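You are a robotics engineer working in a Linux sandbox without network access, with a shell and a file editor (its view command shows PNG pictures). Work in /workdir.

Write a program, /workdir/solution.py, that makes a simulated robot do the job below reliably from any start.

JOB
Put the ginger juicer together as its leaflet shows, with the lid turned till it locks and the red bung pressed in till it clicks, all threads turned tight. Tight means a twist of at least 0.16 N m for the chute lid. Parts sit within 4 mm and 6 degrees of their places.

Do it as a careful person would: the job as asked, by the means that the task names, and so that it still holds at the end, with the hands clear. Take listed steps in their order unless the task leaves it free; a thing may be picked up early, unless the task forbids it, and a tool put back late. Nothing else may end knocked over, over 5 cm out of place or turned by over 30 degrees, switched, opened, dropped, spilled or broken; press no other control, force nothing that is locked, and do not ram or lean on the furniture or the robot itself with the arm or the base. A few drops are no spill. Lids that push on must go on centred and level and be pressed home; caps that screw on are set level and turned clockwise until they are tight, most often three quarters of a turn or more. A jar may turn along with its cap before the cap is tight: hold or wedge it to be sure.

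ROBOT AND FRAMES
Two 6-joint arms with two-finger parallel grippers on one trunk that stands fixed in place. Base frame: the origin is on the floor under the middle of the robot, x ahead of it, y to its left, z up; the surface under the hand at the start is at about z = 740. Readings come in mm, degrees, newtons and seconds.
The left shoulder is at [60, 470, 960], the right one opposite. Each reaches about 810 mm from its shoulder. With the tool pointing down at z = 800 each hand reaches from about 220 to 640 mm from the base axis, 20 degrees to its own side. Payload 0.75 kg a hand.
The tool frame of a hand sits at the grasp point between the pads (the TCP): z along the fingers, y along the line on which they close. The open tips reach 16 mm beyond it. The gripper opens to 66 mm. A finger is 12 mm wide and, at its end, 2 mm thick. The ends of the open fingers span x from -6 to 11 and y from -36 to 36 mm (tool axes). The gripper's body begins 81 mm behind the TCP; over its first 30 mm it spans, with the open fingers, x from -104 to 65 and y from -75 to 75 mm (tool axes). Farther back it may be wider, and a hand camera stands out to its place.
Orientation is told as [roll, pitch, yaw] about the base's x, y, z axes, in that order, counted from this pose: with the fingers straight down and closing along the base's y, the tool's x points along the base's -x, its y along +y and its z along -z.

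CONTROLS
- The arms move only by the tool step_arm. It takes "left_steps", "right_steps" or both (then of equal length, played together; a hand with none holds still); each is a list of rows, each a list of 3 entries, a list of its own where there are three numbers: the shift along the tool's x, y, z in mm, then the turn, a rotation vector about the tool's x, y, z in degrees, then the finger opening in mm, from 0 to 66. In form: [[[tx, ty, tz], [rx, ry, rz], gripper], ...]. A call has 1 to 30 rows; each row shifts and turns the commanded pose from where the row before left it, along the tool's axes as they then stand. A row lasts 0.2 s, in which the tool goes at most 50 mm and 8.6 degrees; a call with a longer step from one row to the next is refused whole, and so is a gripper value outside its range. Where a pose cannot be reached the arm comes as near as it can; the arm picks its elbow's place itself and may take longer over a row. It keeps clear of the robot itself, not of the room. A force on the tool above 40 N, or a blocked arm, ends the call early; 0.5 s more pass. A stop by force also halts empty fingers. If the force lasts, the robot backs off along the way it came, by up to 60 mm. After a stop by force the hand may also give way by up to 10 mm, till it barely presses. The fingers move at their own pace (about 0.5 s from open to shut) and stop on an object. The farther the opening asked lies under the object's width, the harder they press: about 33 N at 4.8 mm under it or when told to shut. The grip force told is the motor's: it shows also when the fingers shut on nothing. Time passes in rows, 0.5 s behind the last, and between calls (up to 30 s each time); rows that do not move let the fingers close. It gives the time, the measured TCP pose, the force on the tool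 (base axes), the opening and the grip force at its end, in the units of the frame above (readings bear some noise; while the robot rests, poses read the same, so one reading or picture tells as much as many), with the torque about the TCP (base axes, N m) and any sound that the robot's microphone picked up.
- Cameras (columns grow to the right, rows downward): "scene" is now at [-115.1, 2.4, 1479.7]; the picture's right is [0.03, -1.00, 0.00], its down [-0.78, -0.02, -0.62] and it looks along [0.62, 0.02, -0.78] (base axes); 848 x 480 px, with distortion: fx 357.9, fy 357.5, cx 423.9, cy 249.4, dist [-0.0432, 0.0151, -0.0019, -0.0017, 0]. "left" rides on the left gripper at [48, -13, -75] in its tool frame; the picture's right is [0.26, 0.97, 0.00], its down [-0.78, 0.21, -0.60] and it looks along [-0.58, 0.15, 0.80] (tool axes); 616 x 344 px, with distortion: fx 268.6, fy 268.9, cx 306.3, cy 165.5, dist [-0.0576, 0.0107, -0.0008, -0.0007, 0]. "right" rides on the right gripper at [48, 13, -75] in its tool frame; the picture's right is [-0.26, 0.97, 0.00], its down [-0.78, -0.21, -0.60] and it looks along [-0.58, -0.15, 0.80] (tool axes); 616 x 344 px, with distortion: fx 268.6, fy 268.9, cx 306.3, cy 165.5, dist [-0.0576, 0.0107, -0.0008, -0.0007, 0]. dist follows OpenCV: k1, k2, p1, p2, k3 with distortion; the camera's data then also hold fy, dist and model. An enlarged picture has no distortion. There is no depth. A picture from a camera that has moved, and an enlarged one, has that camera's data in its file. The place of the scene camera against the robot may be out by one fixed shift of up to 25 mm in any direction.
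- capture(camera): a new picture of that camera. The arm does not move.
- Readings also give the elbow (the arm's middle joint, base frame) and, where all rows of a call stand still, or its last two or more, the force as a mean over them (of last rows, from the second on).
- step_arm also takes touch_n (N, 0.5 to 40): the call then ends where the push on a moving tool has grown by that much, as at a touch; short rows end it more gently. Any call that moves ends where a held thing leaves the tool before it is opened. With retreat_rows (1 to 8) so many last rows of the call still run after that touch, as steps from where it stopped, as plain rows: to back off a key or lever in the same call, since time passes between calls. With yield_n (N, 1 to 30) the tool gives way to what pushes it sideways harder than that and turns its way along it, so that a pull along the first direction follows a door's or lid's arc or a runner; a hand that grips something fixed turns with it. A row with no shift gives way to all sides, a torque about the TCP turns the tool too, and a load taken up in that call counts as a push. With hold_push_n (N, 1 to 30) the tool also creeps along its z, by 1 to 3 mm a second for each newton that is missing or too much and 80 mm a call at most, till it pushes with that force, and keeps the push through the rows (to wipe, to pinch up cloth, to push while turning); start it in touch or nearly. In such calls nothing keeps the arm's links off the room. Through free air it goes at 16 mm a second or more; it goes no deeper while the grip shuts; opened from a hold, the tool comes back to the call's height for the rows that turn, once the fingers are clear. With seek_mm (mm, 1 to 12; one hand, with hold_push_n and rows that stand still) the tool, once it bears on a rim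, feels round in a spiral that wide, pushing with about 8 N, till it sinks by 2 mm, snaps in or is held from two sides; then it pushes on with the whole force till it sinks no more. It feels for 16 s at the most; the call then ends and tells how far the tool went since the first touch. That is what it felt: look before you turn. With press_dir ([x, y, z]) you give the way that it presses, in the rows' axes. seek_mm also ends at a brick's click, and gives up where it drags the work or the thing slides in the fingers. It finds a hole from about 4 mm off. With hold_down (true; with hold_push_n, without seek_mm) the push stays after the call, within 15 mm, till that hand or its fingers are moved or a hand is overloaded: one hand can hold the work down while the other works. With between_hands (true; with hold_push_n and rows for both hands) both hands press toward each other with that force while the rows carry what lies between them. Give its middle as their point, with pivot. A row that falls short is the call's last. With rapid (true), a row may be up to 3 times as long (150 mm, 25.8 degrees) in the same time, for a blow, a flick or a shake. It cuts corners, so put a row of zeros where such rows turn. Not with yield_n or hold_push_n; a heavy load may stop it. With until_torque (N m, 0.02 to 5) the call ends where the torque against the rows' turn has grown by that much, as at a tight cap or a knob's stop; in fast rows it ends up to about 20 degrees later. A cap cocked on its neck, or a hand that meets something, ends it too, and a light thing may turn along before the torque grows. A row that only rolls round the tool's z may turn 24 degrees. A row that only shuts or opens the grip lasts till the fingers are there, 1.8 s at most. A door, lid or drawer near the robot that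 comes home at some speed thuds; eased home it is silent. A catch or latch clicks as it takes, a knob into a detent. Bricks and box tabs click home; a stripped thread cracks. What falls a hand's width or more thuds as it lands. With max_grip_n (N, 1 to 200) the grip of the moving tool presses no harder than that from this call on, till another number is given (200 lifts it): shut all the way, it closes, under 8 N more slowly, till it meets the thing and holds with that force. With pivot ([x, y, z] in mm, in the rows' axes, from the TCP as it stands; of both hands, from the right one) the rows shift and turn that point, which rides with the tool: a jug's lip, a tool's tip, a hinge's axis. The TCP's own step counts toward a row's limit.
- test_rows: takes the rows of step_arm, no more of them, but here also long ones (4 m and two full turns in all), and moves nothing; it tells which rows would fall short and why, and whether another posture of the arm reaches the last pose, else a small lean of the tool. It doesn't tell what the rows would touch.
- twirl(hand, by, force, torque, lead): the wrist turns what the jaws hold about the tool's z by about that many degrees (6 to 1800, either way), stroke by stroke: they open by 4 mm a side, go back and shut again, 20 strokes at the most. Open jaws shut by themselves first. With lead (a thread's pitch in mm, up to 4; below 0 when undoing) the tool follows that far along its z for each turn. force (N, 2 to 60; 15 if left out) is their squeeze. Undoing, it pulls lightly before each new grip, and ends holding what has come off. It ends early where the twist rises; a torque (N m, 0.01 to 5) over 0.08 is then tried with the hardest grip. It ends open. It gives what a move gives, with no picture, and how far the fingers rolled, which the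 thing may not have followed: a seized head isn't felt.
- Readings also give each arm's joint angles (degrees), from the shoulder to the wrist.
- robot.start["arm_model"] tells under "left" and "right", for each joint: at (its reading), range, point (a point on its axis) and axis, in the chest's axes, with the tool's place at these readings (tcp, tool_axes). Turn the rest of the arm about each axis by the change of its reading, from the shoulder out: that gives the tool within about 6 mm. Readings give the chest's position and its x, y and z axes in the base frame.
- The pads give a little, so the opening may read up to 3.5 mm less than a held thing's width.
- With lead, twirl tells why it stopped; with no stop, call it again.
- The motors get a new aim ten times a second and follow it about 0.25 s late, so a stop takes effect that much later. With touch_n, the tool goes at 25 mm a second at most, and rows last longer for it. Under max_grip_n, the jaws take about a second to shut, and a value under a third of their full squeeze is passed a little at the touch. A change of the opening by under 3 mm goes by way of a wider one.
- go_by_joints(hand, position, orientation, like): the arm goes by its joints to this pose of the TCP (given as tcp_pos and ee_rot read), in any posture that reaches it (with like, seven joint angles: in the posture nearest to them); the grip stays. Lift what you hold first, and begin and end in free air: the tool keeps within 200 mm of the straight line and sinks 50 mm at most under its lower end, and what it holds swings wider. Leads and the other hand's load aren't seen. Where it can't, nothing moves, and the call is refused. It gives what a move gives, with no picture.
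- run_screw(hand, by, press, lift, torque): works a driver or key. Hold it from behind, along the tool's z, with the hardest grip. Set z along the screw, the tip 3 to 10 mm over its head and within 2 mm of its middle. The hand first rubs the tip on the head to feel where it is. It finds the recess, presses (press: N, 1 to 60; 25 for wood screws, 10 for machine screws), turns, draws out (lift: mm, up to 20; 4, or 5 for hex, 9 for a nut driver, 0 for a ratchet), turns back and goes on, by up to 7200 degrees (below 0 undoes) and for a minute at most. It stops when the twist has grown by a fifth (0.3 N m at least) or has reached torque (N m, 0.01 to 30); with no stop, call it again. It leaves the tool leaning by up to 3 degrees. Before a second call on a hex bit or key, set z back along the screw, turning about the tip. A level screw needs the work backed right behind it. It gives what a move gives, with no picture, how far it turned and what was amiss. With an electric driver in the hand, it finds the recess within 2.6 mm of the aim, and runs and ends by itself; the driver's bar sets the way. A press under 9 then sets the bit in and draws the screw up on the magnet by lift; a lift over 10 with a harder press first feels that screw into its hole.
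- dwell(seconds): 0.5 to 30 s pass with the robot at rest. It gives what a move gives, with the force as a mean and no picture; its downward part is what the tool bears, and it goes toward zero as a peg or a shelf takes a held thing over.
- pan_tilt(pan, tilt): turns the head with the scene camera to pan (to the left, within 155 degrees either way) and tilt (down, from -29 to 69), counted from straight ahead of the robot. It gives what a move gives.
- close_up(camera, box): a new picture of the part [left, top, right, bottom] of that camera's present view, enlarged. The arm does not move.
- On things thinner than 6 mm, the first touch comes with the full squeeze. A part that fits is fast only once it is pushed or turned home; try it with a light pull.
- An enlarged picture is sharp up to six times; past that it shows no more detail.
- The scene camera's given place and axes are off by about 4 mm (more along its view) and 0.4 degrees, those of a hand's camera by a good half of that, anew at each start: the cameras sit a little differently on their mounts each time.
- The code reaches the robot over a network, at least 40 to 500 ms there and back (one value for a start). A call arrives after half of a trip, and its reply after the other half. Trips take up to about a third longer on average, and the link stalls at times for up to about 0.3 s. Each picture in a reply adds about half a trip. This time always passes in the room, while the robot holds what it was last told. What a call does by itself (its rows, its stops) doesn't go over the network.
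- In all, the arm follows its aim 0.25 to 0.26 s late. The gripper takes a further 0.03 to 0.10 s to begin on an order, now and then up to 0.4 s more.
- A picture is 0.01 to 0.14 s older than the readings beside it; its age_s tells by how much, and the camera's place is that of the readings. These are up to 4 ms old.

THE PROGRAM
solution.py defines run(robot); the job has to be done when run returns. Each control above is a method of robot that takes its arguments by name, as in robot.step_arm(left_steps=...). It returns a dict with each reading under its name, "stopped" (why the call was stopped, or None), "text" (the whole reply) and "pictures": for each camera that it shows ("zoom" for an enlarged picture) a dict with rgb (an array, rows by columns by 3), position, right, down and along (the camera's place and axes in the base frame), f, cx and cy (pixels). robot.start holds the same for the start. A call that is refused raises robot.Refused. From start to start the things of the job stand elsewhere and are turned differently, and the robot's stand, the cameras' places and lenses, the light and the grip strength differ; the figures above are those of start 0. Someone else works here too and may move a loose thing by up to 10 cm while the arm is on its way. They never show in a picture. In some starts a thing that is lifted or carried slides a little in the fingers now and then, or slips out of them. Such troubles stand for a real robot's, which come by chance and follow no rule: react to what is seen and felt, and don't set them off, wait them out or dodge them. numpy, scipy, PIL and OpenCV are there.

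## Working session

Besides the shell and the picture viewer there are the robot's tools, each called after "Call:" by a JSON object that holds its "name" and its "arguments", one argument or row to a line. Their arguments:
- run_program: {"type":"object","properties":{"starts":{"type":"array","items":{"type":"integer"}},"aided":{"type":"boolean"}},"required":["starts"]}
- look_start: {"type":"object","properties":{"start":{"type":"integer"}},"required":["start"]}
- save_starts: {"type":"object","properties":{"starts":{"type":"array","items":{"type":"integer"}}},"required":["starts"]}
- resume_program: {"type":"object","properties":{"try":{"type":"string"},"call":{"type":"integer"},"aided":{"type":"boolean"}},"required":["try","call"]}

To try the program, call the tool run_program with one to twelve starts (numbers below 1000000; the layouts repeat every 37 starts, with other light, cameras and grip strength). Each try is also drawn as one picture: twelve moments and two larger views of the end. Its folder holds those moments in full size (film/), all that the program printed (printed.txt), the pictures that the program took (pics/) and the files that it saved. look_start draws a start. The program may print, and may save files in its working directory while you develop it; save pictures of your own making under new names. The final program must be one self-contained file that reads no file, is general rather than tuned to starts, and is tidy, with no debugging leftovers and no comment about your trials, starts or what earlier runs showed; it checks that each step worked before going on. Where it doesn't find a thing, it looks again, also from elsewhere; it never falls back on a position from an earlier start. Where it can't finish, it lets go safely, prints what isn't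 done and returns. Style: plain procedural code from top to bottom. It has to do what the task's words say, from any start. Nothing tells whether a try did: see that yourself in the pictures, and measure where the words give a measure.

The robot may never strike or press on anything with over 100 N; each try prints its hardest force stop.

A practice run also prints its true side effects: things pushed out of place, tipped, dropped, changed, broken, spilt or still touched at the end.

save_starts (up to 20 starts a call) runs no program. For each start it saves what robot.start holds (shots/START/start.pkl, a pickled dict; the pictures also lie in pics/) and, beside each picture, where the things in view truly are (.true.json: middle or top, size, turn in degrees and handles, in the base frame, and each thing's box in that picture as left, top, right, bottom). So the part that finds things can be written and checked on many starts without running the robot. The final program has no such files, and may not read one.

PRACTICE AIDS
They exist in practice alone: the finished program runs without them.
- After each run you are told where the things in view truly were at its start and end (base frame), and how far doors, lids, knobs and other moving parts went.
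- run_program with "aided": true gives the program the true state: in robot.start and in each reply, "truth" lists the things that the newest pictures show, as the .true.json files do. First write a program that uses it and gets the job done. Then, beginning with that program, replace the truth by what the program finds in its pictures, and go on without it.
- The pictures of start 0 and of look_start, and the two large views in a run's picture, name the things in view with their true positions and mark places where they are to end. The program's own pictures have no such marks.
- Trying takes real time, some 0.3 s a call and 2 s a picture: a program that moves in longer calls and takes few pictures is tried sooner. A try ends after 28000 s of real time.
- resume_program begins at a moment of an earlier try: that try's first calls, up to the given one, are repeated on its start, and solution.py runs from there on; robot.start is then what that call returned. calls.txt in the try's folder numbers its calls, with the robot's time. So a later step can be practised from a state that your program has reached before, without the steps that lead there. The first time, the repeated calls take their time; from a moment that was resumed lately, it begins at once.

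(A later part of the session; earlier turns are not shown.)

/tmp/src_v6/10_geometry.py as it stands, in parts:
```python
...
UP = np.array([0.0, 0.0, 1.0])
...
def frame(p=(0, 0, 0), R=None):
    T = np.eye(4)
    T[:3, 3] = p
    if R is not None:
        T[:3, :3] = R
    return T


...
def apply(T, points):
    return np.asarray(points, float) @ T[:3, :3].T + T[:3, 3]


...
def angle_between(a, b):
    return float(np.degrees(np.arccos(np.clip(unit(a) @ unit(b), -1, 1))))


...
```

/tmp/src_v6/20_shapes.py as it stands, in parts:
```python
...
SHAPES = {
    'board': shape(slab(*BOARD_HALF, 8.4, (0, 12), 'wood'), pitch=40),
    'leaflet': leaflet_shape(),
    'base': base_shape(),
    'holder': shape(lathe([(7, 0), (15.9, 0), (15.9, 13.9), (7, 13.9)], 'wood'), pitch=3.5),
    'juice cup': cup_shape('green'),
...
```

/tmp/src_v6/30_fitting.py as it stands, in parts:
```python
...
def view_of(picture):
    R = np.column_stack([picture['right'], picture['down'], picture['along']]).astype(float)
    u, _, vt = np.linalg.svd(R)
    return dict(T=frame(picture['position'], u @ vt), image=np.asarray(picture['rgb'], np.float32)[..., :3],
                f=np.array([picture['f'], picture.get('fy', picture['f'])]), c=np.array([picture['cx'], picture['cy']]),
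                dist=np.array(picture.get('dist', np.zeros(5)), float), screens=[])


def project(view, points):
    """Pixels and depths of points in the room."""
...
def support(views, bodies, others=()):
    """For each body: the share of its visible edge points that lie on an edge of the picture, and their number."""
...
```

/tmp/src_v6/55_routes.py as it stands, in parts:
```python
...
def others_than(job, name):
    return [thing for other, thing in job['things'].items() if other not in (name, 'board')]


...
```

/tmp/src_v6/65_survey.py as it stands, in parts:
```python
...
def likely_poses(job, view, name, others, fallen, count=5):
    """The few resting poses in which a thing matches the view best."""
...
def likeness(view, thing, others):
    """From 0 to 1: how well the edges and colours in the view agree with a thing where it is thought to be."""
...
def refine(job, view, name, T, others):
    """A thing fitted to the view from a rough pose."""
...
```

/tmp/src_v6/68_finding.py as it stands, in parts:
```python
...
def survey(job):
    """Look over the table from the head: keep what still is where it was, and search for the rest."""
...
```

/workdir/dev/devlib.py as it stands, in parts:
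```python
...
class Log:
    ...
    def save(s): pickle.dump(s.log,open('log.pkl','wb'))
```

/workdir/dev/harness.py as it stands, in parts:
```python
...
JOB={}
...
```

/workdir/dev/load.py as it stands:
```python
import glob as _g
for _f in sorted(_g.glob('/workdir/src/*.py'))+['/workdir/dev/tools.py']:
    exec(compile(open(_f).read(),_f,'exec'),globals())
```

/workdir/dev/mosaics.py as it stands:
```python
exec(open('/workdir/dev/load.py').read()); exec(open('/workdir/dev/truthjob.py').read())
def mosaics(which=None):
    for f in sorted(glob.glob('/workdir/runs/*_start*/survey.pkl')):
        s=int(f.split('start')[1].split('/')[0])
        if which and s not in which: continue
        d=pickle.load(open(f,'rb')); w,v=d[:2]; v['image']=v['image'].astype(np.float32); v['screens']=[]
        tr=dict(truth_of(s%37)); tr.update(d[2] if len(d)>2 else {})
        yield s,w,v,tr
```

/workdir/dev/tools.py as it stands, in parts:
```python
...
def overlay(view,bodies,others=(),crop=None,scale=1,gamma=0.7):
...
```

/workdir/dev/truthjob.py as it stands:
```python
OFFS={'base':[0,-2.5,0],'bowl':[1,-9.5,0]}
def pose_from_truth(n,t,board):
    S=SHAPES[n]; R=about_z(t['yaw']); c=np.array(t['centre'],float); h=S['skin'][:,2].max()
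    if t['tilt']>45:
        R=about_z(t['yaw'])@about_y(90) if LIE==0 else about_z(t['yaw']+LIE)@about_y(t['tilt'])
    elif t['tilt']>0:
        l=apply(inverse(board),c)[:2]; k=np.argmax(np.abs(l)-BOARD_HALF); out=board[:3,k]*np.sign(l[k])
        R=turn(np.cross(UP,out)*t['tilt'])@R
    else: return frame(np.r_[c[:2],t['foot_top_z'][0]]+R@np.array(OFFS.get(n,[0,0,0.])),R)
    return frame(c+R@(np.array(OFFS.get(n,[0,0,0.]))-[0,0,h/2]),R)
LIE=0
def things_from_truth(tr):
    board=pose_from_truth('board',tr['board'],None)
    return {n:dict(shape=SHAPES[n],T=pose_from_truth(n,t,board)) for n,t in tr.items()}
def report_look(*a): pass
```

Call:
{"name": "run_program", "arguments": {
  "starts": [1000,1001,1002,1003,1004,1005,1006,1007,1008,1009,1010,1011]
}}

```text
start 1000: the program ran to its end; ended at 744 s after 418 calls; force stops 0; side effects: none; picture: runs/049_start1000/film.png
truly, at the start (base frame, mm): juicer base middle [543.0, -70.0, 816.0], turned -90.0 degrees; juice cup middle [507.0, -495.0, 776.0], turned -22.0 degrees; froth sieve middle [329.0, -67.0, 764.0], turned 126.0 degrees; pulp cup middle [397.0, -221.0, 788.0], turned -98.0 degrees; juicing bowl middle [597.0, 255.0, 783.0], turned 82.0 degrees; wiper cage middle [403.0, 330.0, 773.0], turned 69.0 degrees; strainer screen middle [365.0, 52.0, 779.0], turned 146.0 degrees; juicer auger middle [417.0, -59.0, 780.0], turned -70.0 degrees; feed hopper middle [341.0, -311.0, 768.0], turned 130.0 degrees; ginger pusher middle [631.0, -261.0, 791.0], turned 123.0 degrees; spout bung middle [365.0, -395.0, 769.0], turned -90.0 degrees; chute lid middle [580.0, -385.0, 778.0], turned -90.0 degrees; juicer prep board middle [480.0, -70.0, 746.0], turned -90.0 degrees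; bung holder middle [365.0, -395.0, 759.0], turned -90.0 degrees
truly, at the end (base frame, mm): juicer base middle [543.0, -70.0, 816.0], turned -90.0 degrees; juice cup middle [540.0, 30.0, 798.0], turned 90.0 degrees; froth sieve middle [541.0, 31.0, 832.0], turned 157.0 degrees; pulp cup middle [540.0, -168.0, 798.0], turned -169.0 degrees; juicing bowl middle [549.0, -68.0, 883.0], turned -92.0 degrees; wiper cage middle [539.0, -68.0, 882.0], turned -63.0 degrees; strainer screen middle [538.0, -68.0, 884.0], turned 133.0 degrees; juicer auger middle [539.0, -70.0, 885.0], turned -90.0 degrees; feed hopper middle [538.0, -68.0, 957.0], turned -130.0 degrees; ginger pusher middle [538.0, -68.0, 956.0], turned 88.0 degrees; spout bung middle [541.0, 8.0, 889.0], turned 135.0 degrees; chute lid middle [539.0, -69.0, 931.0], turned 119.0 degrees; bung holder middle [366.0, -394.0, 759.0], turned -90.0 degrees
Stepping back: a move was stopped: stopped in row 8 (right hand): the held thing left the tool; the commanded pose is now the measured one
The juicer is put together.

start 1001: the program ran to its end; ended at 775 s after 401 calls; force stops 0; side effects: none; picture: runs/049_start1001/film.png
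truly, at the start (base frame, mm): juicer base middle [552.0, -24.0, 816.0], turned -54.0 degrees; juice cup middle [580.0, -243.0, 788.0], turned -91.0 degrees; froth sieve middle [459.0, -425.0, 752.0], turned -145.0 degrees; pulp cup middle [360.0, -202.0, 788.0], turned 94.0 degrees; juicing bowl middle [603.0, 246.0, 783.0], turned 6.0 degrees; wiper cage middle [421.0, 349.0, 777.0], turned -36.0 degrees; strainer screen middle [404.0, 195.0, 779.0], turned 46.0 degrees; juicer auger middle [289.0, 371.0, 773.0], turned -167.0 degrees; feed hopper middle [328.0, -30.0, 768.0], turned 110.0 degrees; ginger pusher middle [308.0, -274.0, 791.0], turned 76.0 degrees; spout bung middle [353.0, -341.0, 769.0], turned -91.0 degrees; chute lid middle [574.0, -360.0, 778.0], turned 84.0 degrees; bung holder middle [353.0, -341.0, 759.0], turned -91.0 degrees; juicer prep board middle [472.0, -17.0, 746.0], turned -91.0 degrees
truly, at the end (base frame, mm): juicer base middle [552.0, -24.0, 816.0], turned -54.0 degrees; juice cup middle [493.0, 56.0, 798.0], turned -41.0 degrees; froth sieve middle [492.0, 56.0, 832.0], turned -49.0 degrees; pulp cup middle [608.0, -105.0, 798.0], turned -10.0 degrees; juicing bowl middle [555.0, -19.0, 883.0], turned -54.0 degrees; wiper cage middle [549.0, -27.0, 882.0], turned 35.0 degrees; strainer screen middle [549.0, -27.0, 884.0], turned -58.0 degrees; juicer auger middle [550.0, -26.0, 885.0], turned 7.0 degrees; feed hopper middle [547.0, -25.0, 957.0], turned 180.0 degrees; ginger pusher middle [547.0, -25.0, 956.0], turned -168.0 degrees; spout bung middle [503.0, 36.0, 889.0], turned 81.0 degrees; chute lid middle [548.0, -26.0, 931.0], turned 20.0 degrees; bung holder middle [354.0, -341.0, 759.0], turned -91.0 degrees
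The juicer is put together.

start 1002: the program ran to its end; ended at 722 s after 434 calls; force stops 0; side effects: none; picture: runs/049_start1002/film.png
truly, at the start (base frame, mm): juicer base middle [584.0, 78.0, 816.0], turned 70.0 degrees; juice cup middle [471.0, -243.0, 788.0], turned -24.0 degrees; froth sieve middle [419.0, -112.0, 764.0], turned 70.0 degrees; pulp cup middle [425.0, 83.0, 788.0], turned 175.0 degrees; juicing bowl middle [628.0, 411.0, 783.0], turned -60.0 degrees; wiper cage middle [474.0, 475.0, 774.0], turned 100.0 degrees; strainer screen middle [322.0, 228.0, 779.0], turned 12.0 degrees; juicer auger middle [292.0, 327.0, 773.0], turned 88.0 degrees; feed hopper middle [422.0, 176.0, 768.0], turned -18.0 degrees; ginger pusher middle [335.0, -339.0, 760.0], turned -4.0 degrees; spout bung middle [365.0, -245.0, 769.0], turned -90.0 degrees; chute lid middle [594.0, -299.0, 778.0], turned 104.0 degrees; bung holder middle [365.0, -245.0, 759.0], turned -90.0 degrees; juicer prep board middle [480.0, 80.0, 746.0], turned -90.0 degrees
truly, at the end (base frame, mm): juicer base middle [584.0, 78.0, 816.0], turned 70.0 degrees; juice cup middle [553.0, -17.0, 798.0], turned 71.0 degrees; froth sieve middle [553.0, -17.0, 832.0], turned 129.0 degrees; pulp cup middle [620.0, 169.0, 798.0], turned -165.0 degrees; juicing bowl middle [575.0, 80.0, 883.0], turned 70.0 degrees; wiper cage middle [584.0, 77.0, 882.0], turned 3.0 degrees; strainer screen middle [585.0, 77.0, 884.0], turned -65.0 degrees; feed hopper middle [585.0, 78.0, 957.0], turned 58.0 degrees; ginger pusher middle [585.0, 78.0, 956.0], turned 92.0 degrees; spout bung middle [559.0, 5.0, 889.0], turned 0.0 degrees; chute lid middle [585.0, 78.0, 931.0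], turned -109.0 degrees
The juicer is put together.

start 1003: the program ran to its end; ended at 922 s after 448 calls; force stops 0; side effects: none; picture: runs/049_start1003/film.png
truly, at the start (base frame, mm): juicer base middle [600.0, 48.0, 816.0], turned -117.0 degrees; juice cup middle [640.0, -157.0, 788.0], turned -89.0 degrees; froth sieve middle [375.0, -165.0, 764.0], turned 1.0 degrees; pulp cup middle [554.0, -211.0, 788.0], turned 30.0 degrees; juicing bowl middle [628.0, 312.0, 783.0], turned -89.0 degrees; wiper cage middle [492.0, 450.0, 772.0], turned -58.0 degrees; strainer screen middle [404.0, 143.0, 779.0], turned 29.0 degrees; juicer auger middle [480.0, 317.0, 780.0], turned 158.0 degrees; feed hopper middle [392.0, -48.0, 768.0], turned 176.0 degrees; ginger pusher middle [392.0, -383.0, 760.0], turned -8.0 degrees; spout bung middle [416.0, -282.0, 769.0], turned -89.0 degrees; chute lid middle [519.0, -349.0, 776.0], turned 142.0 degrees; bung holder middle [416.0, -282.0, 759.0], turned -89.0 degrees; juicer prep board middle [527.0, 44.0, 746.0], turned -89.0 degrees
truly, at the end (base frame, mm): juicer base middle [600.0, 48.0, 816.0], turned -117.0 degrees; juice cup middle [643.0, 137.0, 798.0], turned -51.0 degrees; froth sieve middle [643.0, 138.0, 832.0], turned 13.0 degrees; pulp cup middle [554.0, -40.0, 798.0], turned 45.0 degrees; juicing bowl middle [606.0, 47.0, 883.0], turned -117.0 degrees; wiper cage middle [597.0, 51.0, 882.0], turned -175.0 degrees; strainer screen middle [596.0, 51.0, 884.0], turned 112.0 degrees; juicer auger middle [597.0, 49.0, 885.0], turned -115.0 degrees; feed hopper middle [596.0, 49.0, 957.0], turned 151.0 degrees; ginger pusher middle [597.0, 49.0, 956.0], turned 62.0 degrees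; spout bung middle [631.0, 119.0, 889.0], turned -35.0 degrees; chute lid middle [596.0, 50.0, 931.0], turned 96.0 degrees
The juicer is put together.

start 1004: the program ran to its end; ended at 1351 s after 600 calls; force stops 0; side effects: none; picture: runs/049_start1004/film.png
truly, at the start (base frame, mm): juicer base middle [621.0, 133.0, 816.0], turned -94.0 degrees; juice cup middle [464.0, -211.0, 788.0], turned -37.0 degrees; froth sieve middle [390.0, 129.0, 764.0], turned -150.0 degrees; pulp cup middle [434.0, -98.0, 788.0], turned -144.0 degrees; juicing bowl middle [654.0, 421.0, 783.0], turned -10.0 degrees; wiper cage middle [389.0, 399.0, 777.0], turned 41.0 degrees; strainer screen middle [342.0, 237.0, 779.0], turned -55.0 degrees; juicer auger middle [377.0, 525.0, 772.0], turned 16.0 degrees; feed hopper middle [418.0, 23.0, 768.0], turned -18.0 degrees; ginger pusher middle [321.0, -82.0, 791.0], turned -123.0 degrees; spout bung middle [365.0, -209.0, 769.0], turned -90.0 degrees; chute lid middle [580.0, -200.0, 778.0], turned -90.0 degrees; bung holder middle [365.0, -209.0, 759.0], turned -90.0 degrees; juicer prep board middle [481.0, 116.0, 746.0], turned -90.0 degrees
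truly, at the end (base frame, mm): juicer base middle [621.0, 133.0, 816.0], turned -94.0 degrees; juice cup middle [625.0, 232.0, 798.0], turned 115.0 degrees; froth sieve middle [625.0, 231.0, 832.0], turned 31.0 degrees; pulp cup middle [613.0, 35.0, 798.0], turned 167.0 degrees; juicing bowl middle [628.0, 135.0, 883.0], turned -95.0 degrees; wiper cage middle [617.0, 135.0, 882.0], turned -80.0 degrees; strainer screen middle [617.0, 134.0, 884.0], turned 30.0 degrees; feed hopper middle [619.0, 134.0, 957.0], turned 48.0 degrees; ginger pusher middle [620.0, 133.0, 956.0], turned -61.0 degrees; spout bung middle [624.0, 211.0, 889.0], turned 106.0 degrees; chute lid middle [618.0, 135.0, 931.0], turned 132.0 degrees
Stepping back: the sieve is not where it was
Stepping back: the sieve is not where it was
Stepping back: the sieve is not where it was
Stepping back: the sieve is not where it was
Stepping back: the sieve is not where it was
The juicer is put together.

start 1005: the program ran to its end; ended at 756 s after 476 calls; force stops 0; side effects: none; picture: runs/049_start1005/film.png
truly, at the start (base frame, mm): juicer base middle [572.0, -50.0, 816.0], turned -118.0 degrees; juice cup middle [323.0, 1.0, 788.0], turned -65.0 degrees; froth sieve middle [327.0, -252.0, 764.0], turned -88.0 degrees; pulp cup middle [450.0, -298.0, 788.0], turned 123.0 degrees; juicing bowl middle [631.0, 315.0, 783.0], turned -169.0 degrees; wiper cage middle [452.0, 365.0, 777.0], turned 52.0 degrees; strainer screen middle [333.0, 129.0, 779.0], turned -121.0 degrees; juicer auger middle [435.0, 144.0, 780.0], turned -31.0 degrees; feed hopper middle [371.0, -162.0, 768.0], turned -166.0 degrees; ginger pusher middle [342.0, -438.0, 760.0], turned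 4.0 degrees; spout bung middle [364.0, -335.0, 769.0], turned -90.0 degrees; chute lid middle [553.0, -421.0, 773.0], turned -155.0 degrees; bung holder middle [364.0, -335.0, 759.0], turned -90.0 degrees; juicer prep board middle [477.0, -10.0, 746.0], turned -90.0 degrees
truly, at the end (base frame, mm): juicer base middle [572.0, -50.0, 816.0], turned -118.0 degrees; juice cup middle [616.0, 39.0, 798.0], turned 23.0 degrees; froth sieve middle [616.0, 40.0, 832.0], turned 95.0 degrees; pulp cup middle [525.0, -136.0, 798.0], turned 55.0 degrees; juicing bowl middle [578.0, -52.0, 883.0], turned -117.0 degrees; wiper cage middle [568.0, -49.0, 882.0], turned 23.0 degrees; strainer screen middle [568.0, -49.0, 884.0], turned -150.0 degrees; juicer auger middle [570.0, -49.0, 885.0], turned -57.0 degrees; feed hopper middle [569.0, -48.0, 957.0], turned -68.0 degrees; ginger pusher middle [570.0, -48.0, 956.0], turned 148.0 degrees; spout bung middle [604.0, 20.0, 889.0], turned -10.0 degrees; chute lid middle [568.0, -49.0, 931.0], turned 139.0 degrees; bung holder middle [364.0, -336.0, 759.0], turned -90.0 degrees
The juicer is put together.

start 1006: the program ran to its end; ended at 760 s after 485 calls; force stops 0; side effects: none; picture: runs/049_start1006/film.png
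truly, at the start (base frame, mm): juicer base middle [543.0, 30.0, 816.0], turned -90.0 degrees; juice cup middle [673.0, -83.0, 782.0], turned -42.0 degrees; froth sieve middle [589.0, -182.0, 764.0], turned 47.0 degrees; pulp cup middle [469.0, -203.0, 788.0], turned -76.0 degrees; juicing bowl middle [628.0, 346.0, 783.0], turned -89.0 degrees; wiper cage middle [455.0, 438.0, 772.0], turned -40.0 degrees; strainer screen middle [393.0, 50.0, 779.0], turned -21.0 degrees; juicer auger middle [295.0, 253.0, 774.0], turned -158.0 degrees; feed hopper middle [354.0, -157.0, 768.0], turned 81.0 degrees; ginger pusher middle [437.0, -129.0, 791.0], turned -173.0 degrees; spout bung middle [365.0, -295.0, 769.0], turned -90.0 degrees; chute lid middle [589.0, -372.0, 774.0], turned -16.0 degrees; bung holder middle [365.0, -295.0, 759.0], turned -90.0 degrees; juicer prep board middle [480.0, 30.0, 746.0], turned -90.0 degrees
truly, at the end (base frame, mm): juicer base middle [543.0, 30.0, 816.0], turned -90.0 degrees; juice cup middle [541.0, 129.0, 798.0], turned -21.0 degrees; froth sieve middle [541.0, 128.0, 832.0], turned 131.0 degrees; pulp cup middle [541.0, -68.0, 798.0], turned -96.0 degrees; juicing bowl middle [549.0, 32.0, 883.0], turned -91.0 degrees; wiper cage middle [539.0, 32.0, 882.0], turned -147.0 degrees; strainer screen middle [539.0, 32.0, 884.0], turned -37.0 degrees; feed hopper middle [539.0, 31.0, 957.0], turned 171.0 degrees; ginger pusher middle [540.0, 31.0, 956.0], turned -168.0 degrees; spout bung middle [541.0, 108.0, 889.0], turned -76.0 degrees; chute lid middle [539.0, 31.0, 931.0], turned -72.0 degrees; bung holder middle [364.0, -295.0, 759.0], turned -90.0 degrees
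Stepping back: the bung is not where it was
Stepping back: the pusher is not where it was
The juicer is put together.

start 1007: the program ran to its end; ended at 783 s after 470 calls; force stops 0; side effects: none; picture: runs/049_start1007/film.png
truly, at the start (base frame, mm): juicer base middle [609.0, 95.0, 816.0], turned -94.0 degrees; juice cup middle [420.0, -10.0, 788.0], turned -151.0 degrees; froth sieve middle [468.0, 127.0, 764.0], turned -155.0 degrees; pulp cup middle [462.0, -318.0, 776.0], turned 133.0 degrees; juicing bowl middle [509.0, 452.0, 783.0], turned 176.0 degrees; wiper cage middle [383.0, 296.0, 777.0], turned 110.0 degrees; strainer screen middle [566.0, 309.0, 779.0], turned -10.0 degrees; juicer auger middle [384.0, 196.0, 780.0], turned -108.0 degrees; feed hopper middle [508.0, -154.0, 768.0], turned -44.0 degrees; ginger pusher middle [551.0, -337.0, 779.0], turned -115.0 degrees; spout bung middle [413.0, -229.0, 769.0], turned -90.0 degrees; chute lid middle [642.0, -218.0, 778.0], turned -176.0 degrees; bung holder middle [413.0, -229.0, 759.0], turned -90.0 degrees; juicer prep board middle [529.0, 95.0, 746.0], turned -90.0 degrees
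truly, at the end (base frame, mm): juicer base middle [609.0, 95.0, 816.0], turned -94.0 degrees; juice cup middle [613.0, 194.0, 798.0], turned -137.0 degrees; froth sieve middle [614.0, 194.0, 832.0], turned -139.0 degrees; pulp cup middle [601.0, -3.0, 798.0], turned 99.0 degrees; juicing bowl middle [617.0, 96.0, 883.0], turned -94.0 degrees; wiper cage middle [606.0, 97.0, 882.0], turned -164.0 degrees; strainer screen middle [607.0, 96.0, 884.0], turned 47.0 degrees; feed hopper middle [607.0, 94.0, 957.0], turned -48.0 degrees; ginger pusher middle [607.0, 94.0, 956.0], turned -103.0 degrees; spout bung middle [612.0, 172.0, 889.0], turned 44.0 degrees; chute lid middle [607.0, 95.0, 931.0], turned 46.0 degrees
The juicer is put together.

start 1008: the program ran to its end; ended at 961 s after 487 calls; force stops 0; side effects: none; picture: runs/049_start1008/film.png
truly, at the start (base frame, mm): juicer base middle [592.0, 80.0, 816.0], turned -90.0 degrees; juice cup middle [726.0, -130.0, 782.0], turned -4.0 degrees; froth sieve middle [470.0, -106.0, 764.0], turned 34.0 degrees; pulp cup middle [367.0, -334.0, 781.0], turned 174.0 degrees; juicing bowl middle [661.0, 290.0, 783.0], turned 2.0 degrees; wiper cage middle [420.0, 139.0, 777.0], turned -65.0 degrees; strainer screen middle [420.0, 294.0, 779.0], turned 90.0 degrees; juicer auger middle [515.0, 450.0, 780.0], turned -135.0 degrees; feed hopper middle [477.0, 16.0, 768.0], turned -36.0 degrees; ginger pusher middle [502.0, -322.0, 779.0], turned 122.0 degrees; spout bung middle [415.0, -245.0, 769.0], turned -90.0 degrees; chute lid middle [621.0, -275.0, 778.0], turned -16.0 degrees; bung holder middle [415.0, -245.0, 759.0], turned -90.0 degrees; juicer prep board middle [530.0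, 80.0, 746.0], turned -90.0 degrees
truly, at the end (base frame, mm): juicer base middle [593.0, 80.0, 816.0], turned -90.0 degrees; juice cup middle [590.0, 179.0, 798.0], turned -29.0 degrees; froth sieve middle [590.0, 179.0, 832.0], turned 61.0 degrees; pulp cup middle [591.0, -18.0, 798.0], turned 128.0 degrees; juicing bowl middle [598.0, 82.0, 883.0], turned -90.0 degrees; wiper cage middle [589.0, 82.0, 882.0], turned 32.0 degrees; strainer screen middle [588.0, 81.0, 884.0], turned 155.0 degrees; feed hopper middle [589.0, 82.0, 957.0], turned -69.0 degrees; ginger pusher middle [589.0, 82.0, 956.0], turned 101.0 degrees; spout bung middle [589.0, 158.0, 889.0], turned 44.0 degrees; chute lid middle [588.0, 81.0, 931.0], turned -155.0 degrees
The juicer is put together.

start 1009: the program ran to its end; ended at 1020 s after 452 calls; force stops 0; side effects: none; picture: runs/049_start1009/film.png
truly, at the start (base frame, mm): juicer base middle [493.0, 30.0, 816.0], turned -90.0 degrees; juice cup middle [660.0, -168.0, 768.0], turned 84.0 degrees; froth sieve middle [299.0, -156.0, 764.0], turned 160.0 degrees; pulp cup middle [394.0, -193.0, 788.0], turned 180.0 degrees; juicing bowl middle [551.0, 296.0, 783.0], turned -45.0 degrees; wiper cage middle [296.0, 142.0, 777.0], turned -138.0 degrees; strainer screen middle [344.0, 24.0, 779.0], turned 100.0 degrees; juicer auger middle [245.0, 368.0, 774.0], turned 153.0 degrees; feed hopper middle [424.0, -385.0, 756.0], turned -109.0 degrees; ginger pusher middle [301.0, -67.0, 791.0], turned 23.0 degrees; spout bung middle [315.0, -295.0, 769.0], turned -90.0 degrees; chute lid middle [522.0, -260.0, 778.0], turned -5.0 degrees; bung holder middle [315.0, -295.0, 759.0], turned -90.0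 degrees; juicer prep board middle [430.0, 30.0, 746.0], turned -90.0 degrees
truly, at the end (base frame, mm): juicer base middle [493.0, 30.0, 816.0], turned -90.0 degrees; juice cup middle [491.0, 128.0, 798.0], turned 139.0 degrees; froth sieve middle [491.0, 129.0, 832.0], turned 165.0 degrees; pulp cup middle [491.0, -69.0, 798.0], turned 90.0 degrees; juicing bowl middle [499.0, 31.0, 883.0], turned -90.0 degrees; wiper cage middle [489.0, 31.0, 882.0], turned 114.0 degrees; strainer screen middle [490.0, 31.0, 884.0], turned 112.0 degrees; feed hopper middle [489.0, 30.0, 957.0], turned 22.0 degrees; ginger pusher middle [490.0, 30.0, 956.0], turned 78.0 degrees; spout bung middle [488.0, 107.0, 889.0], turned 30.0 degrees; chute lid middle [489.0, 30.0, 931.0], turned -103.0 degrees; bung holder middle [315.0, -295.0, 759.0], turned -90.0 degrees
Stepping back: the juice cup is not where it was
The juicer is put together.

start 1010: the program ran to its end; ended at 722 s after 439 calls; force stops 0; side effects: none; picture: runs/049_start1010/film.png
truly, at the start (base frame, mm): juicer base middle [587.0, 72.0, 816.0], turned 106.0 degrees; juice cup middle [559.0, -155.0, 788.0], turned -68.0 degrees; froth sieve middle [328.0, -173.0, 764.0], turned -126.0 degrees; pulp cup middle [346.0, 76.0, 788.0], turned -18.0 degrees; juicing bowl middle [585.0, 346.0, 783.0], turned -90.0 degrees; wiper cage middle [438.0, 492.0, 771.0], turned -33.0 degrees; strainer screen middle [353.0, 271.0, 779.0], turned 32.0 degrees; juicer auger middle [453.0, 361.0, 780.0], turned -161.0 degrees; feed hopper middle [337.0, -48.0, 768.0], turned -156.0 degrees; ginger pusher middle [435.0, -248.0, 791.0], turned 93.0 degrees; spout bung middle [365.0, -245.0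, 769.0], turned -90.0 degrees; chute lid middle [580.0, -337.0, 773.0], turned -128.0 degrees; bung holder middle [365.0, -245.0, 759.0], turned -90.0 degrees; juicer prep board middle [480.0, 80.0, 746.0], turned -90.0 degrees
truly, at the end (base frame, mm): juicer base middle [587.0, 72.0, 816.0], turned 106.0 degrees; juice cup middle [617.0, -21.0, 798.0], turned -87.0 degrees; froth sieve middle [617.0, -20.0, 832.0], turned 80.0 degrees; pulp cup middle [562.0, 168.0, 798.0], turned 98.0 degrees; juicing bowl middle [580.0, 69.0, 883.0], turned 106.0 degrees; wiper cage middle [588.0, 74.0, 882.0], turned -135.0 degrees; strainer screen middle [588.0, 73.0, 884.0], turned 108.0 degrees; feed hopper middle [588.0, 72.0, 957.0], turned -73.0 degrees; ginger pusher middle [587.0, 72.0, 956.0], turned 129.0 degrees; spout bung middle [610.0, -1.0, 889.0], turned -15.0 degrees; chute lid middle [589.0, 73.0, 931.0], turned 103.0 degrees
Stepping back: the auger is not in the hand
The juicer is put together.

start 1011: the program ran to its end; ended at 726 s after 437 calls; force stops 0; side effects: none; picture: runs/049_start1011/film.png
truly, at the start (base frame, mm): juicer base middle [538.0, -20.0, 816.0], turned -89.0 degrees; juice cup middle [394.0, -97.0, 788.0], turned -134.0 degrees; froth sieve middle [466.0, -434.0, 752.0], turned 151.0 degrees; pulp cup middle [673.0, -220.0, 782.0], turned -17.0 degrees; juicing bowl middle [594.0, 254.0, 783.0], turned -5.0 degrees; wiper cage middle [447.0, 395.0, 771.0], turned 39.0 degrees; strainer screen middle [317.0, 157.0, 779.0], turned -44.0 degrees; juicer auger middle [340.0, 317.0, 780.0], turned -149.0 degrees; feed hopper middle [416.0, 17.0, 768.0], turned 64.0 degrees; ginger pusher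 middle [373.0, -216.0, 791.0], turned -145.0 degrees; spout bung middle [363.0, -347.0, 769.0], turned -89.0 degrees; chute lid middle [578.0, -335.0, 778.0], turned -89.0 degrees; bung holder middle [363.0, -347.0, 759.0], turned -89.0 degrees; juicer prep board middle [475.0, -21.0, 746.0], turned -89.0 degrees
truly, at the end (base frame, mm): juicer base middle [538.0, -20.0, 816.0], turned -89.0 degrees; juice cup middle [534.0, 78.0, 798.0], turned -113.0 degrees; froth sieve middle [534.0, 78.0, 832.0], turned -44.0 degrees; pulp cup middle [537.0, -118.0, 798.0], turned 49.0 degrees; juicing bowl middle [544.0, -18.0, 883.0], turned -91.0 degrees; wiper cage middle [534.0, -18.0, 882.0], turned -78.0 degrees; strainer screen middle [534.0, -19.0, 884.0], turned -79.0 degrees; juicer auger middle [535.0, -20.0, 885.0], turned 91.0 degrees; feed hopper middle [534.0, -19.0, 957.0], turned 108.0 degrees; ginger pusher middle [535.0, -20.0, 956.0], turned -35.0 degrees; spout bung middle [536.0, 58.0, 889.0], turned 21.0 degrees; chute lid middle [534.0, -19.0, 931.0], turned 150.0 degrees; bung holder middle [363.0, -347.0, 759.0], turned -89.0 degrees
Stepping back: the cage is not where it was
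The juicer is put together.
```

```bash
cd /workdir; ls runs/049_start1004/film | head -20; python - <<'EOF'
from PIL import Image
import glob
ims=[]
for s in range(1000,1012):
    f=sorted(glob.glob(f'/workdir/runs/049_start{s}/film/*'))
    im=Image.open(f'/workdir/runs/049_start{s}/film.png'); ims.append(im)
print(im.size)
ims[4].save('/tmp/m.png')
EOF
grep -c . runs/049_start1004/calls.txt; sed -n 1,8p runs/049_start1004/calls.txt | cut -c1-200
```

```text
00_0s.png
01_59s.png
02_109s.png
03_176s.png
04_255s.png
05_359s.png
06_485s.png
07_661s.png
08_792s.png
09_979s.png
10_1149s.png
11_1351s.png
(1280, 1000)
600
1 4.4 s step_arm
2 9.8 s step_arm
3 11.1 s pan_tilt
4 11.2 s capture
5 11.3 s close_up
6 11.5 s close_up
7 11.6 s close_up
8 11.8 s close_up
```

View /tmp/m.png

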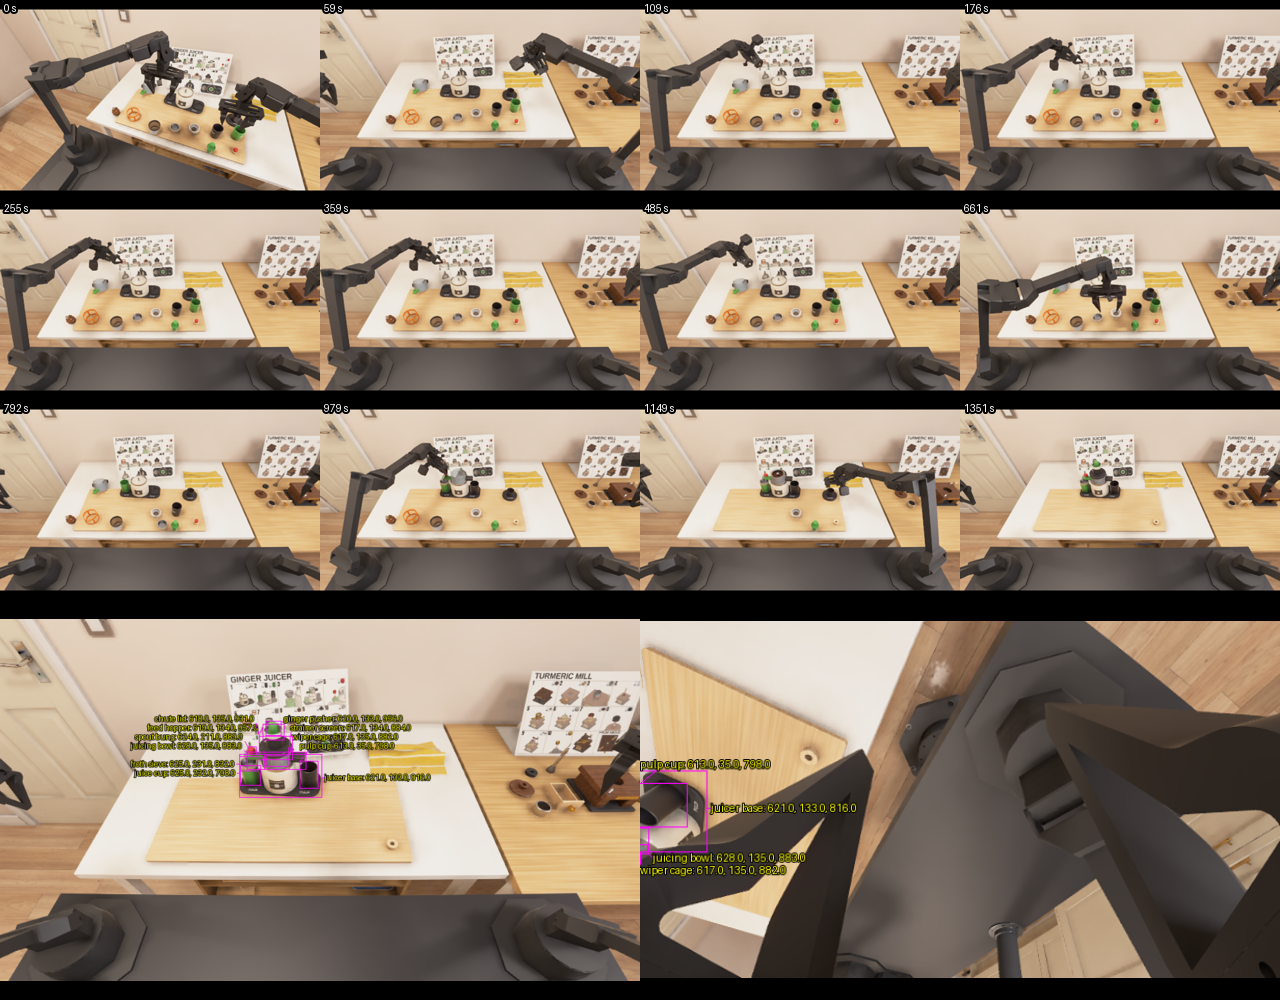

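```bash
cd /workdir; ls runs/049_start1004/pics | sort -n | head -30; cat runs/049_start1004/pics/006_zoom.json 2>/dev/null | head -c 700; cat dev/test_survey.py
```

```text
000_left.json
000_left.png
000_right.json
000_right.png
000_scene.json
000_scene.png
005_scene.json
005_scene.png
006_zoom.json
006_zoom.png
007_zoom.json
007_zoom.png
008_zoom.json
008_zoom.png
009_zoom.json
009_zoom.png
010_zoom.json
010_zoom.png
011_zoom.json
011_zoom.png
014_left.json
014_left.png
019_right.json
019_right.png
025_left.json
025_left.png
029_left.json
029_left.png
030_left.json
030_left.png
{"position": [-113.2, -0.1, 1482.0], "right": [-0.0013, -1.0, 0.0], "down": [-0.7663, 0.001, -0.6425], "along": [0.6425, -0.0008, -0.7663], "f": 1147.8, "cx": 998.6, "cy": 341.0, "age_s": 0.093}exec(open('/workdir/dev/mosaics.py').read())
import sys
ORDER=['base','leaflet','bowl','lid','pulp cup','strainer','juice cup','pusher','cage','auger','bung','sieve','hopper']
for s,w,v,tr in mosaics(list(map(int,sys.argv[1:]))):
    job=dict(scene=w,things={},mounted=[],lifted=set()); t0=time.time(); find_board(job,v)
    b=job['things']['board']['T']; tb=pose_from_truth('board',tr['board'],None); fix=tb@inverse(b)
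    out=f"{s} cam {(job['scene shift']@v['T']-v['T'])[2,3]:.1f} board {(b[:2,3]-tb[:2,3]).round()} {time.time()-t0:.1f}s\n"
    t0=time.time(); read_materials(job,v); search(job,v,ORDER); out=out[:-1]+f' all {time.time()-t0:.0f}s '
    for n in ORDER:
        ok=n in job['things']; C=sorted([c for c in job['cands'] if c[0]==n],key=lambda c:-c[1])
        far=[c[1] for c in C if np.linalg.norm(apply(c[2],SHAPES[n]['middle'])-apply(C[0][2],SHAPES[n]['middle']))>25 or angle_between(c[2][:3,2],C[0][2][:3,2])>40 or (n in('base','bowl') and angle_between(c[2][:3,0],C[0][2][:3,0])>30)]
        m0,m1=C[0][1] if C else 0,far[0] if far else 0; mark=len(out); out+=f" {n[:4]} {m0:.2f}/{m1:.2f}"; mark2=len(out)
        if not ok: out+=' MISSING'
        elif n in tr:
            T=fix@job['things'][n]['T']; c=apply(T,np.array([0,0,SHAPES[n]['skin'][:,2].max()/2+1])-np.array(OFFS.get(n,[0,0,0.])))
            e=np.linalg.norm(c-tr[n]['centre']); dt=angle_between(T[:3,2],UP)-tr[n]['tilt']; dy=wrap(bearing(T[:3,0])-tr[n]['yaw'])
            if e>2.5 or abs(dt)>3: out+=f" [e{e:.0f} t{dt:.0f}/{tr[n]['tilt']}]"
            if n in('base','bowl') and abs(dy)>2: out+=f" [y{dy:.0f}]"
        if C and max(c[3] for c in C)>3: out+=f" {max(c[3] for c in C):.0f}s"
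        out=out[:mark] if len(out)==mark2 and (n=='leaflet' or m0>0.72 and m0-m1>0.15) else out+';'
    print(out,flush=True); pickle.dump({n:t['T'] for n,t in job['things'].items()},open(f'/tmp/things{s}.pkl','wb')); Image.fromarray(overlay(v,list(job['things'].values()))).save(f'/tmp/s{s}.png')
```

```bash
cd /workdir; cat > dev/plain.py <<'EOF'
# replay of the first survey of a run without log, from its saved pictures
import json
def plain_pics(run):
    fs=sorted(glob.glob(f'/workdir/runs/{run}/pics/*.png'),key=lambda f:int(os.path.basename(f).split('_')[0]))
    return [f for f in fs if not os.path.basename(f).startswith('000_')]
def plain_pic(f):
    d=json.load(open(f[:-4]+'.json')); d['rgb']=np.asarray(Image.open(f).convert('RGB')); return d
class Plain:
    def __init__(s,run): s.F=plain_pics(run); s.i=0; s.log=[]
    def _next(s,**k):
        f=s.F[s.i]; s.i+=1; return dict(pictures={f.split('_')[-1][:-4]:plain_pic(f)})
    capture=close_up=_next
def first_survey(run):
    r=Plain(run); JOB.clear(); JOB.update(robot=r,things={},mounted=[],fastened=[],lifted=set(),arms={},tried=collections.defaultdict(list))
    p=r.capture()['pictures']['scene']; w=json.load(open(f'/workdir/runs/{run}/pics/000_scene.json'))
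    JOB['scene']=view_of({**w,**p}); global report_survey
    def report_survey(job,view): job['view']=view
    survey(JOB); return JOB
EOF
cat > /tmp/t2.py <<'EOF'
exec(open('/workdir/dev/harness.py').read()); exec(open('/workdir/dev/plain.py').read())
job=first_survey('049_start1004')
for n,m,T,t in job['cands']:
    if n in('sieve','hopper'): print(n,round(m,2),apply(T,[0,0,12]).round(),round(angle_between(T[:3,2],UP)))
print({n:(t['T'][:3,3].round(),t.get('doubtful')) for n,t in job['things'].items()})
Image.fromarray(overlay(job['view'],list(job['things'].values()))).save('/tmp/m.png')
EOF
export OMP_NUM_THREADS=1 OPENBLAS_NUM_THREADS=1; cd /tmp/w; time python /tmp/t2.py
```

```text
sieve 0.39 [412.  25. 764.] 0
sieve 0.41 [373. 129. 764.] 0
sieve 0.19 [230. 485. 752.] 0
sieve 0.19 [678. 690. 752.] 0
sieve 0.25 [722. 690. 752.] 0
hopper 0.95 [406.  25. 764.] 0
hopper 0.03 [835. 339. 752.] 0
hopper 0.37 [703. 237. 752.] 0
hopper 0.07 [794. 336. 752.] 0
hopper 0.2 [646. 329. 760.] 41
sieve 0.41 [745. 260. 768.] 77
sieve 0.46 [379. 131. 771.] 165
sieve 0.0 [739. 253. 768.] 78
sieve 0.0 [739. 256. 769.] 91
sieve 0.4 [743. 252. 769.] 88
{'board': (array([469., 117., 740.]), None), 'leaflet': (array([763.,  95., 740.]), None), 'base': (array([607., 135., 752.]), None), 'bowl': (array([635., 413., 753.]), None), 'lid': (array([ 567., -198.,  752.]), None), 'pulp cup': (array([422., -97., 752.]), None), 'strainer': (array([330., 239., 752.]), None), 'juice cup': (array([ 452., -210.,  752.]), None), 'pusher': (array([309., -80., 752.]), None), 'cage': (array([378., 401., 752.]), None), 'auger': (array([369., 520., 745.]), None), 'bung': (array([ 352., -208.,  758.]), None), 'hopper': (array([406.,  25., 752.]), None), 'holder': (array([ 352., -208.,  752.]), None)}
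real	0m33.291s
user	0m33.039s
sys	0m0.184s
```

View /tmp/m.png

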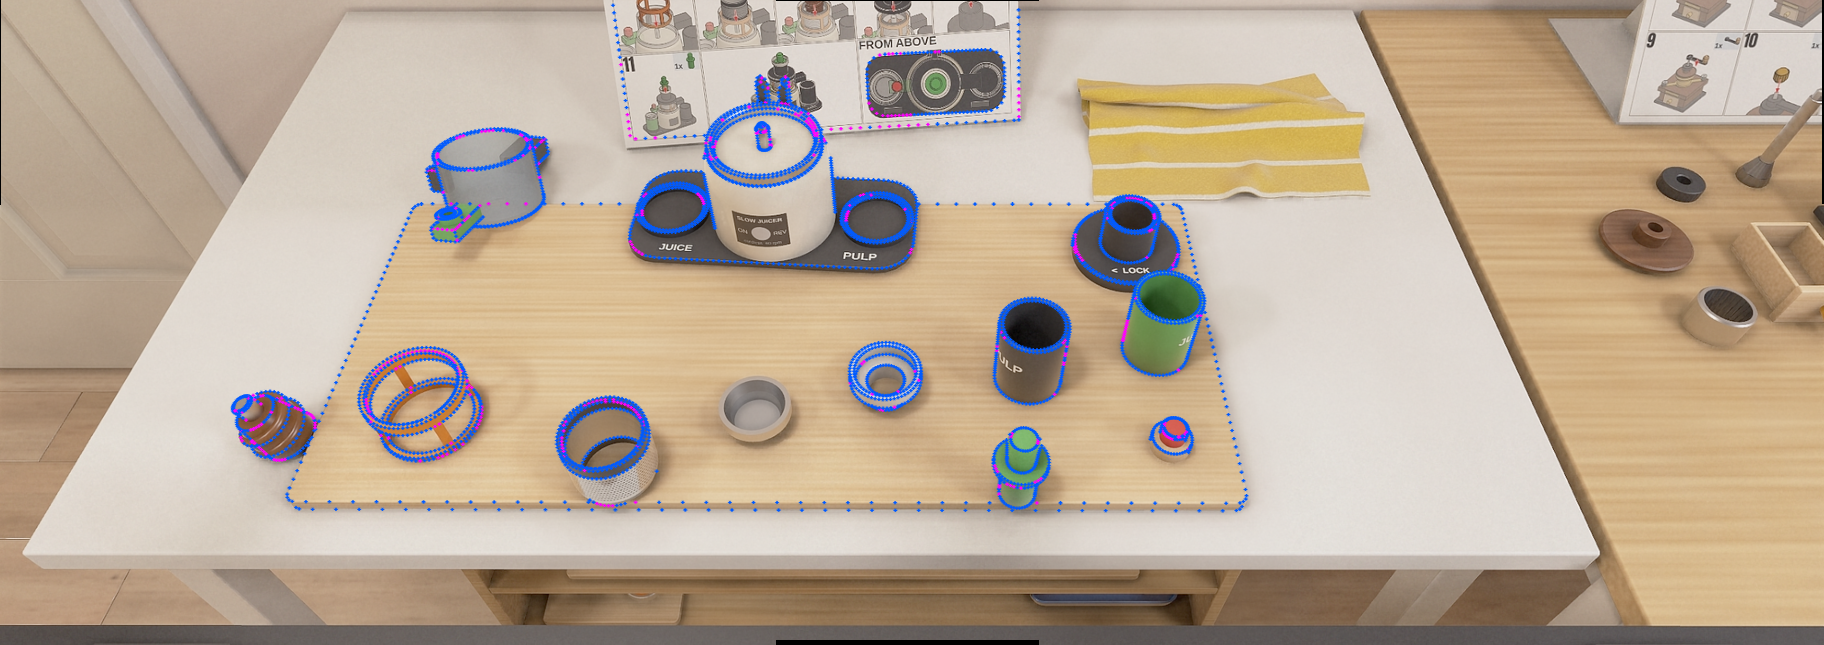

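```bash
cd /workdir; cat > /tmp/t2.py <<'EOF'
exec(open('/workdir/dev/harness.py').read()); exec(open('/workdir/dev/plain.py').read())
if os.path.exists('/tmp/j1004.pkl'): job=pickle.load(open('/tmp/j1004.pkl','rb')); [t.update(shape=SHAPES[n]) for n,t in job['things'].items()]
else:
    job=first_survey('049_start1004'); job.pop('robot'); pickle.dump(dict(job),open('/tmp/j1004.pkl','wb'))
v=job['view']; others=others_than(job,'sieve')
P=likely_poses(job,v,'sieve',others,False); print([T[:3,3].round(1) for T in P],job['scores'][-5:])
ims=[]
for p in ([373,129,752],[378,131,752],[380,130,752]):
    th=dict(shape=SHAPES['sieve'],T=frame(p)); a=likeness(v,th,others); t=refine(job,v,'sieve',frame(p),others)
    print(p,round(a,2),t['T'][:3,3].round(1),support([v],[t],others),round(likeness(v,t,others),2))
    c=project(v,np.array([378,131,764.]))[0][0].astype(int); ims.append(overlay(v,[t],scale=4)[c[1]*4-220:c[1]*4+220,c[0]*4-220:c[0]*4+220])
ims.append(cv2.resize(v['image'][c[1]-55:c[1]+55,c[0]-55:c[0]+55].astype(np.uint8),(440,440),interpolation=cv2.INTER_CUBIC))
Image.fromarray(np.hstack(ims)).save('/tmp/m.png')
EOF
export OMP_NUM_THREADS=1 OPENBLAS_NUM_THREADS=1; cd /tmp/w; time python /tmp/t2.py
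```

```text
[array([372. , 134.5, 752. ]), array([228.5, 484.5, 740. ]), array([676.5, 687.5, 740. ]), array([718.5, 687.5, 740. ]), array([652. , 383. , 750.9])] [np.float64(0.54), np.float64(0.33), np.float64(0.31), np.float64(0.31), np.float64(0.3)]
[373, 129, 752] 0.4 [377.9 130.9 752. ] [(0.9140461202642147, 187)] 0.81
[378, 131, 752] 0.82 [377.9 130.9 752. ] [(0.9194271506570041, 187)] 0.81
[380, 130, 752] 0.37 [377.9 130.9 752. ] [(0.9194271506570041, 187)] 0.81
real	0m30.561s
user	0m30.300s
sys	0m0.424s
```

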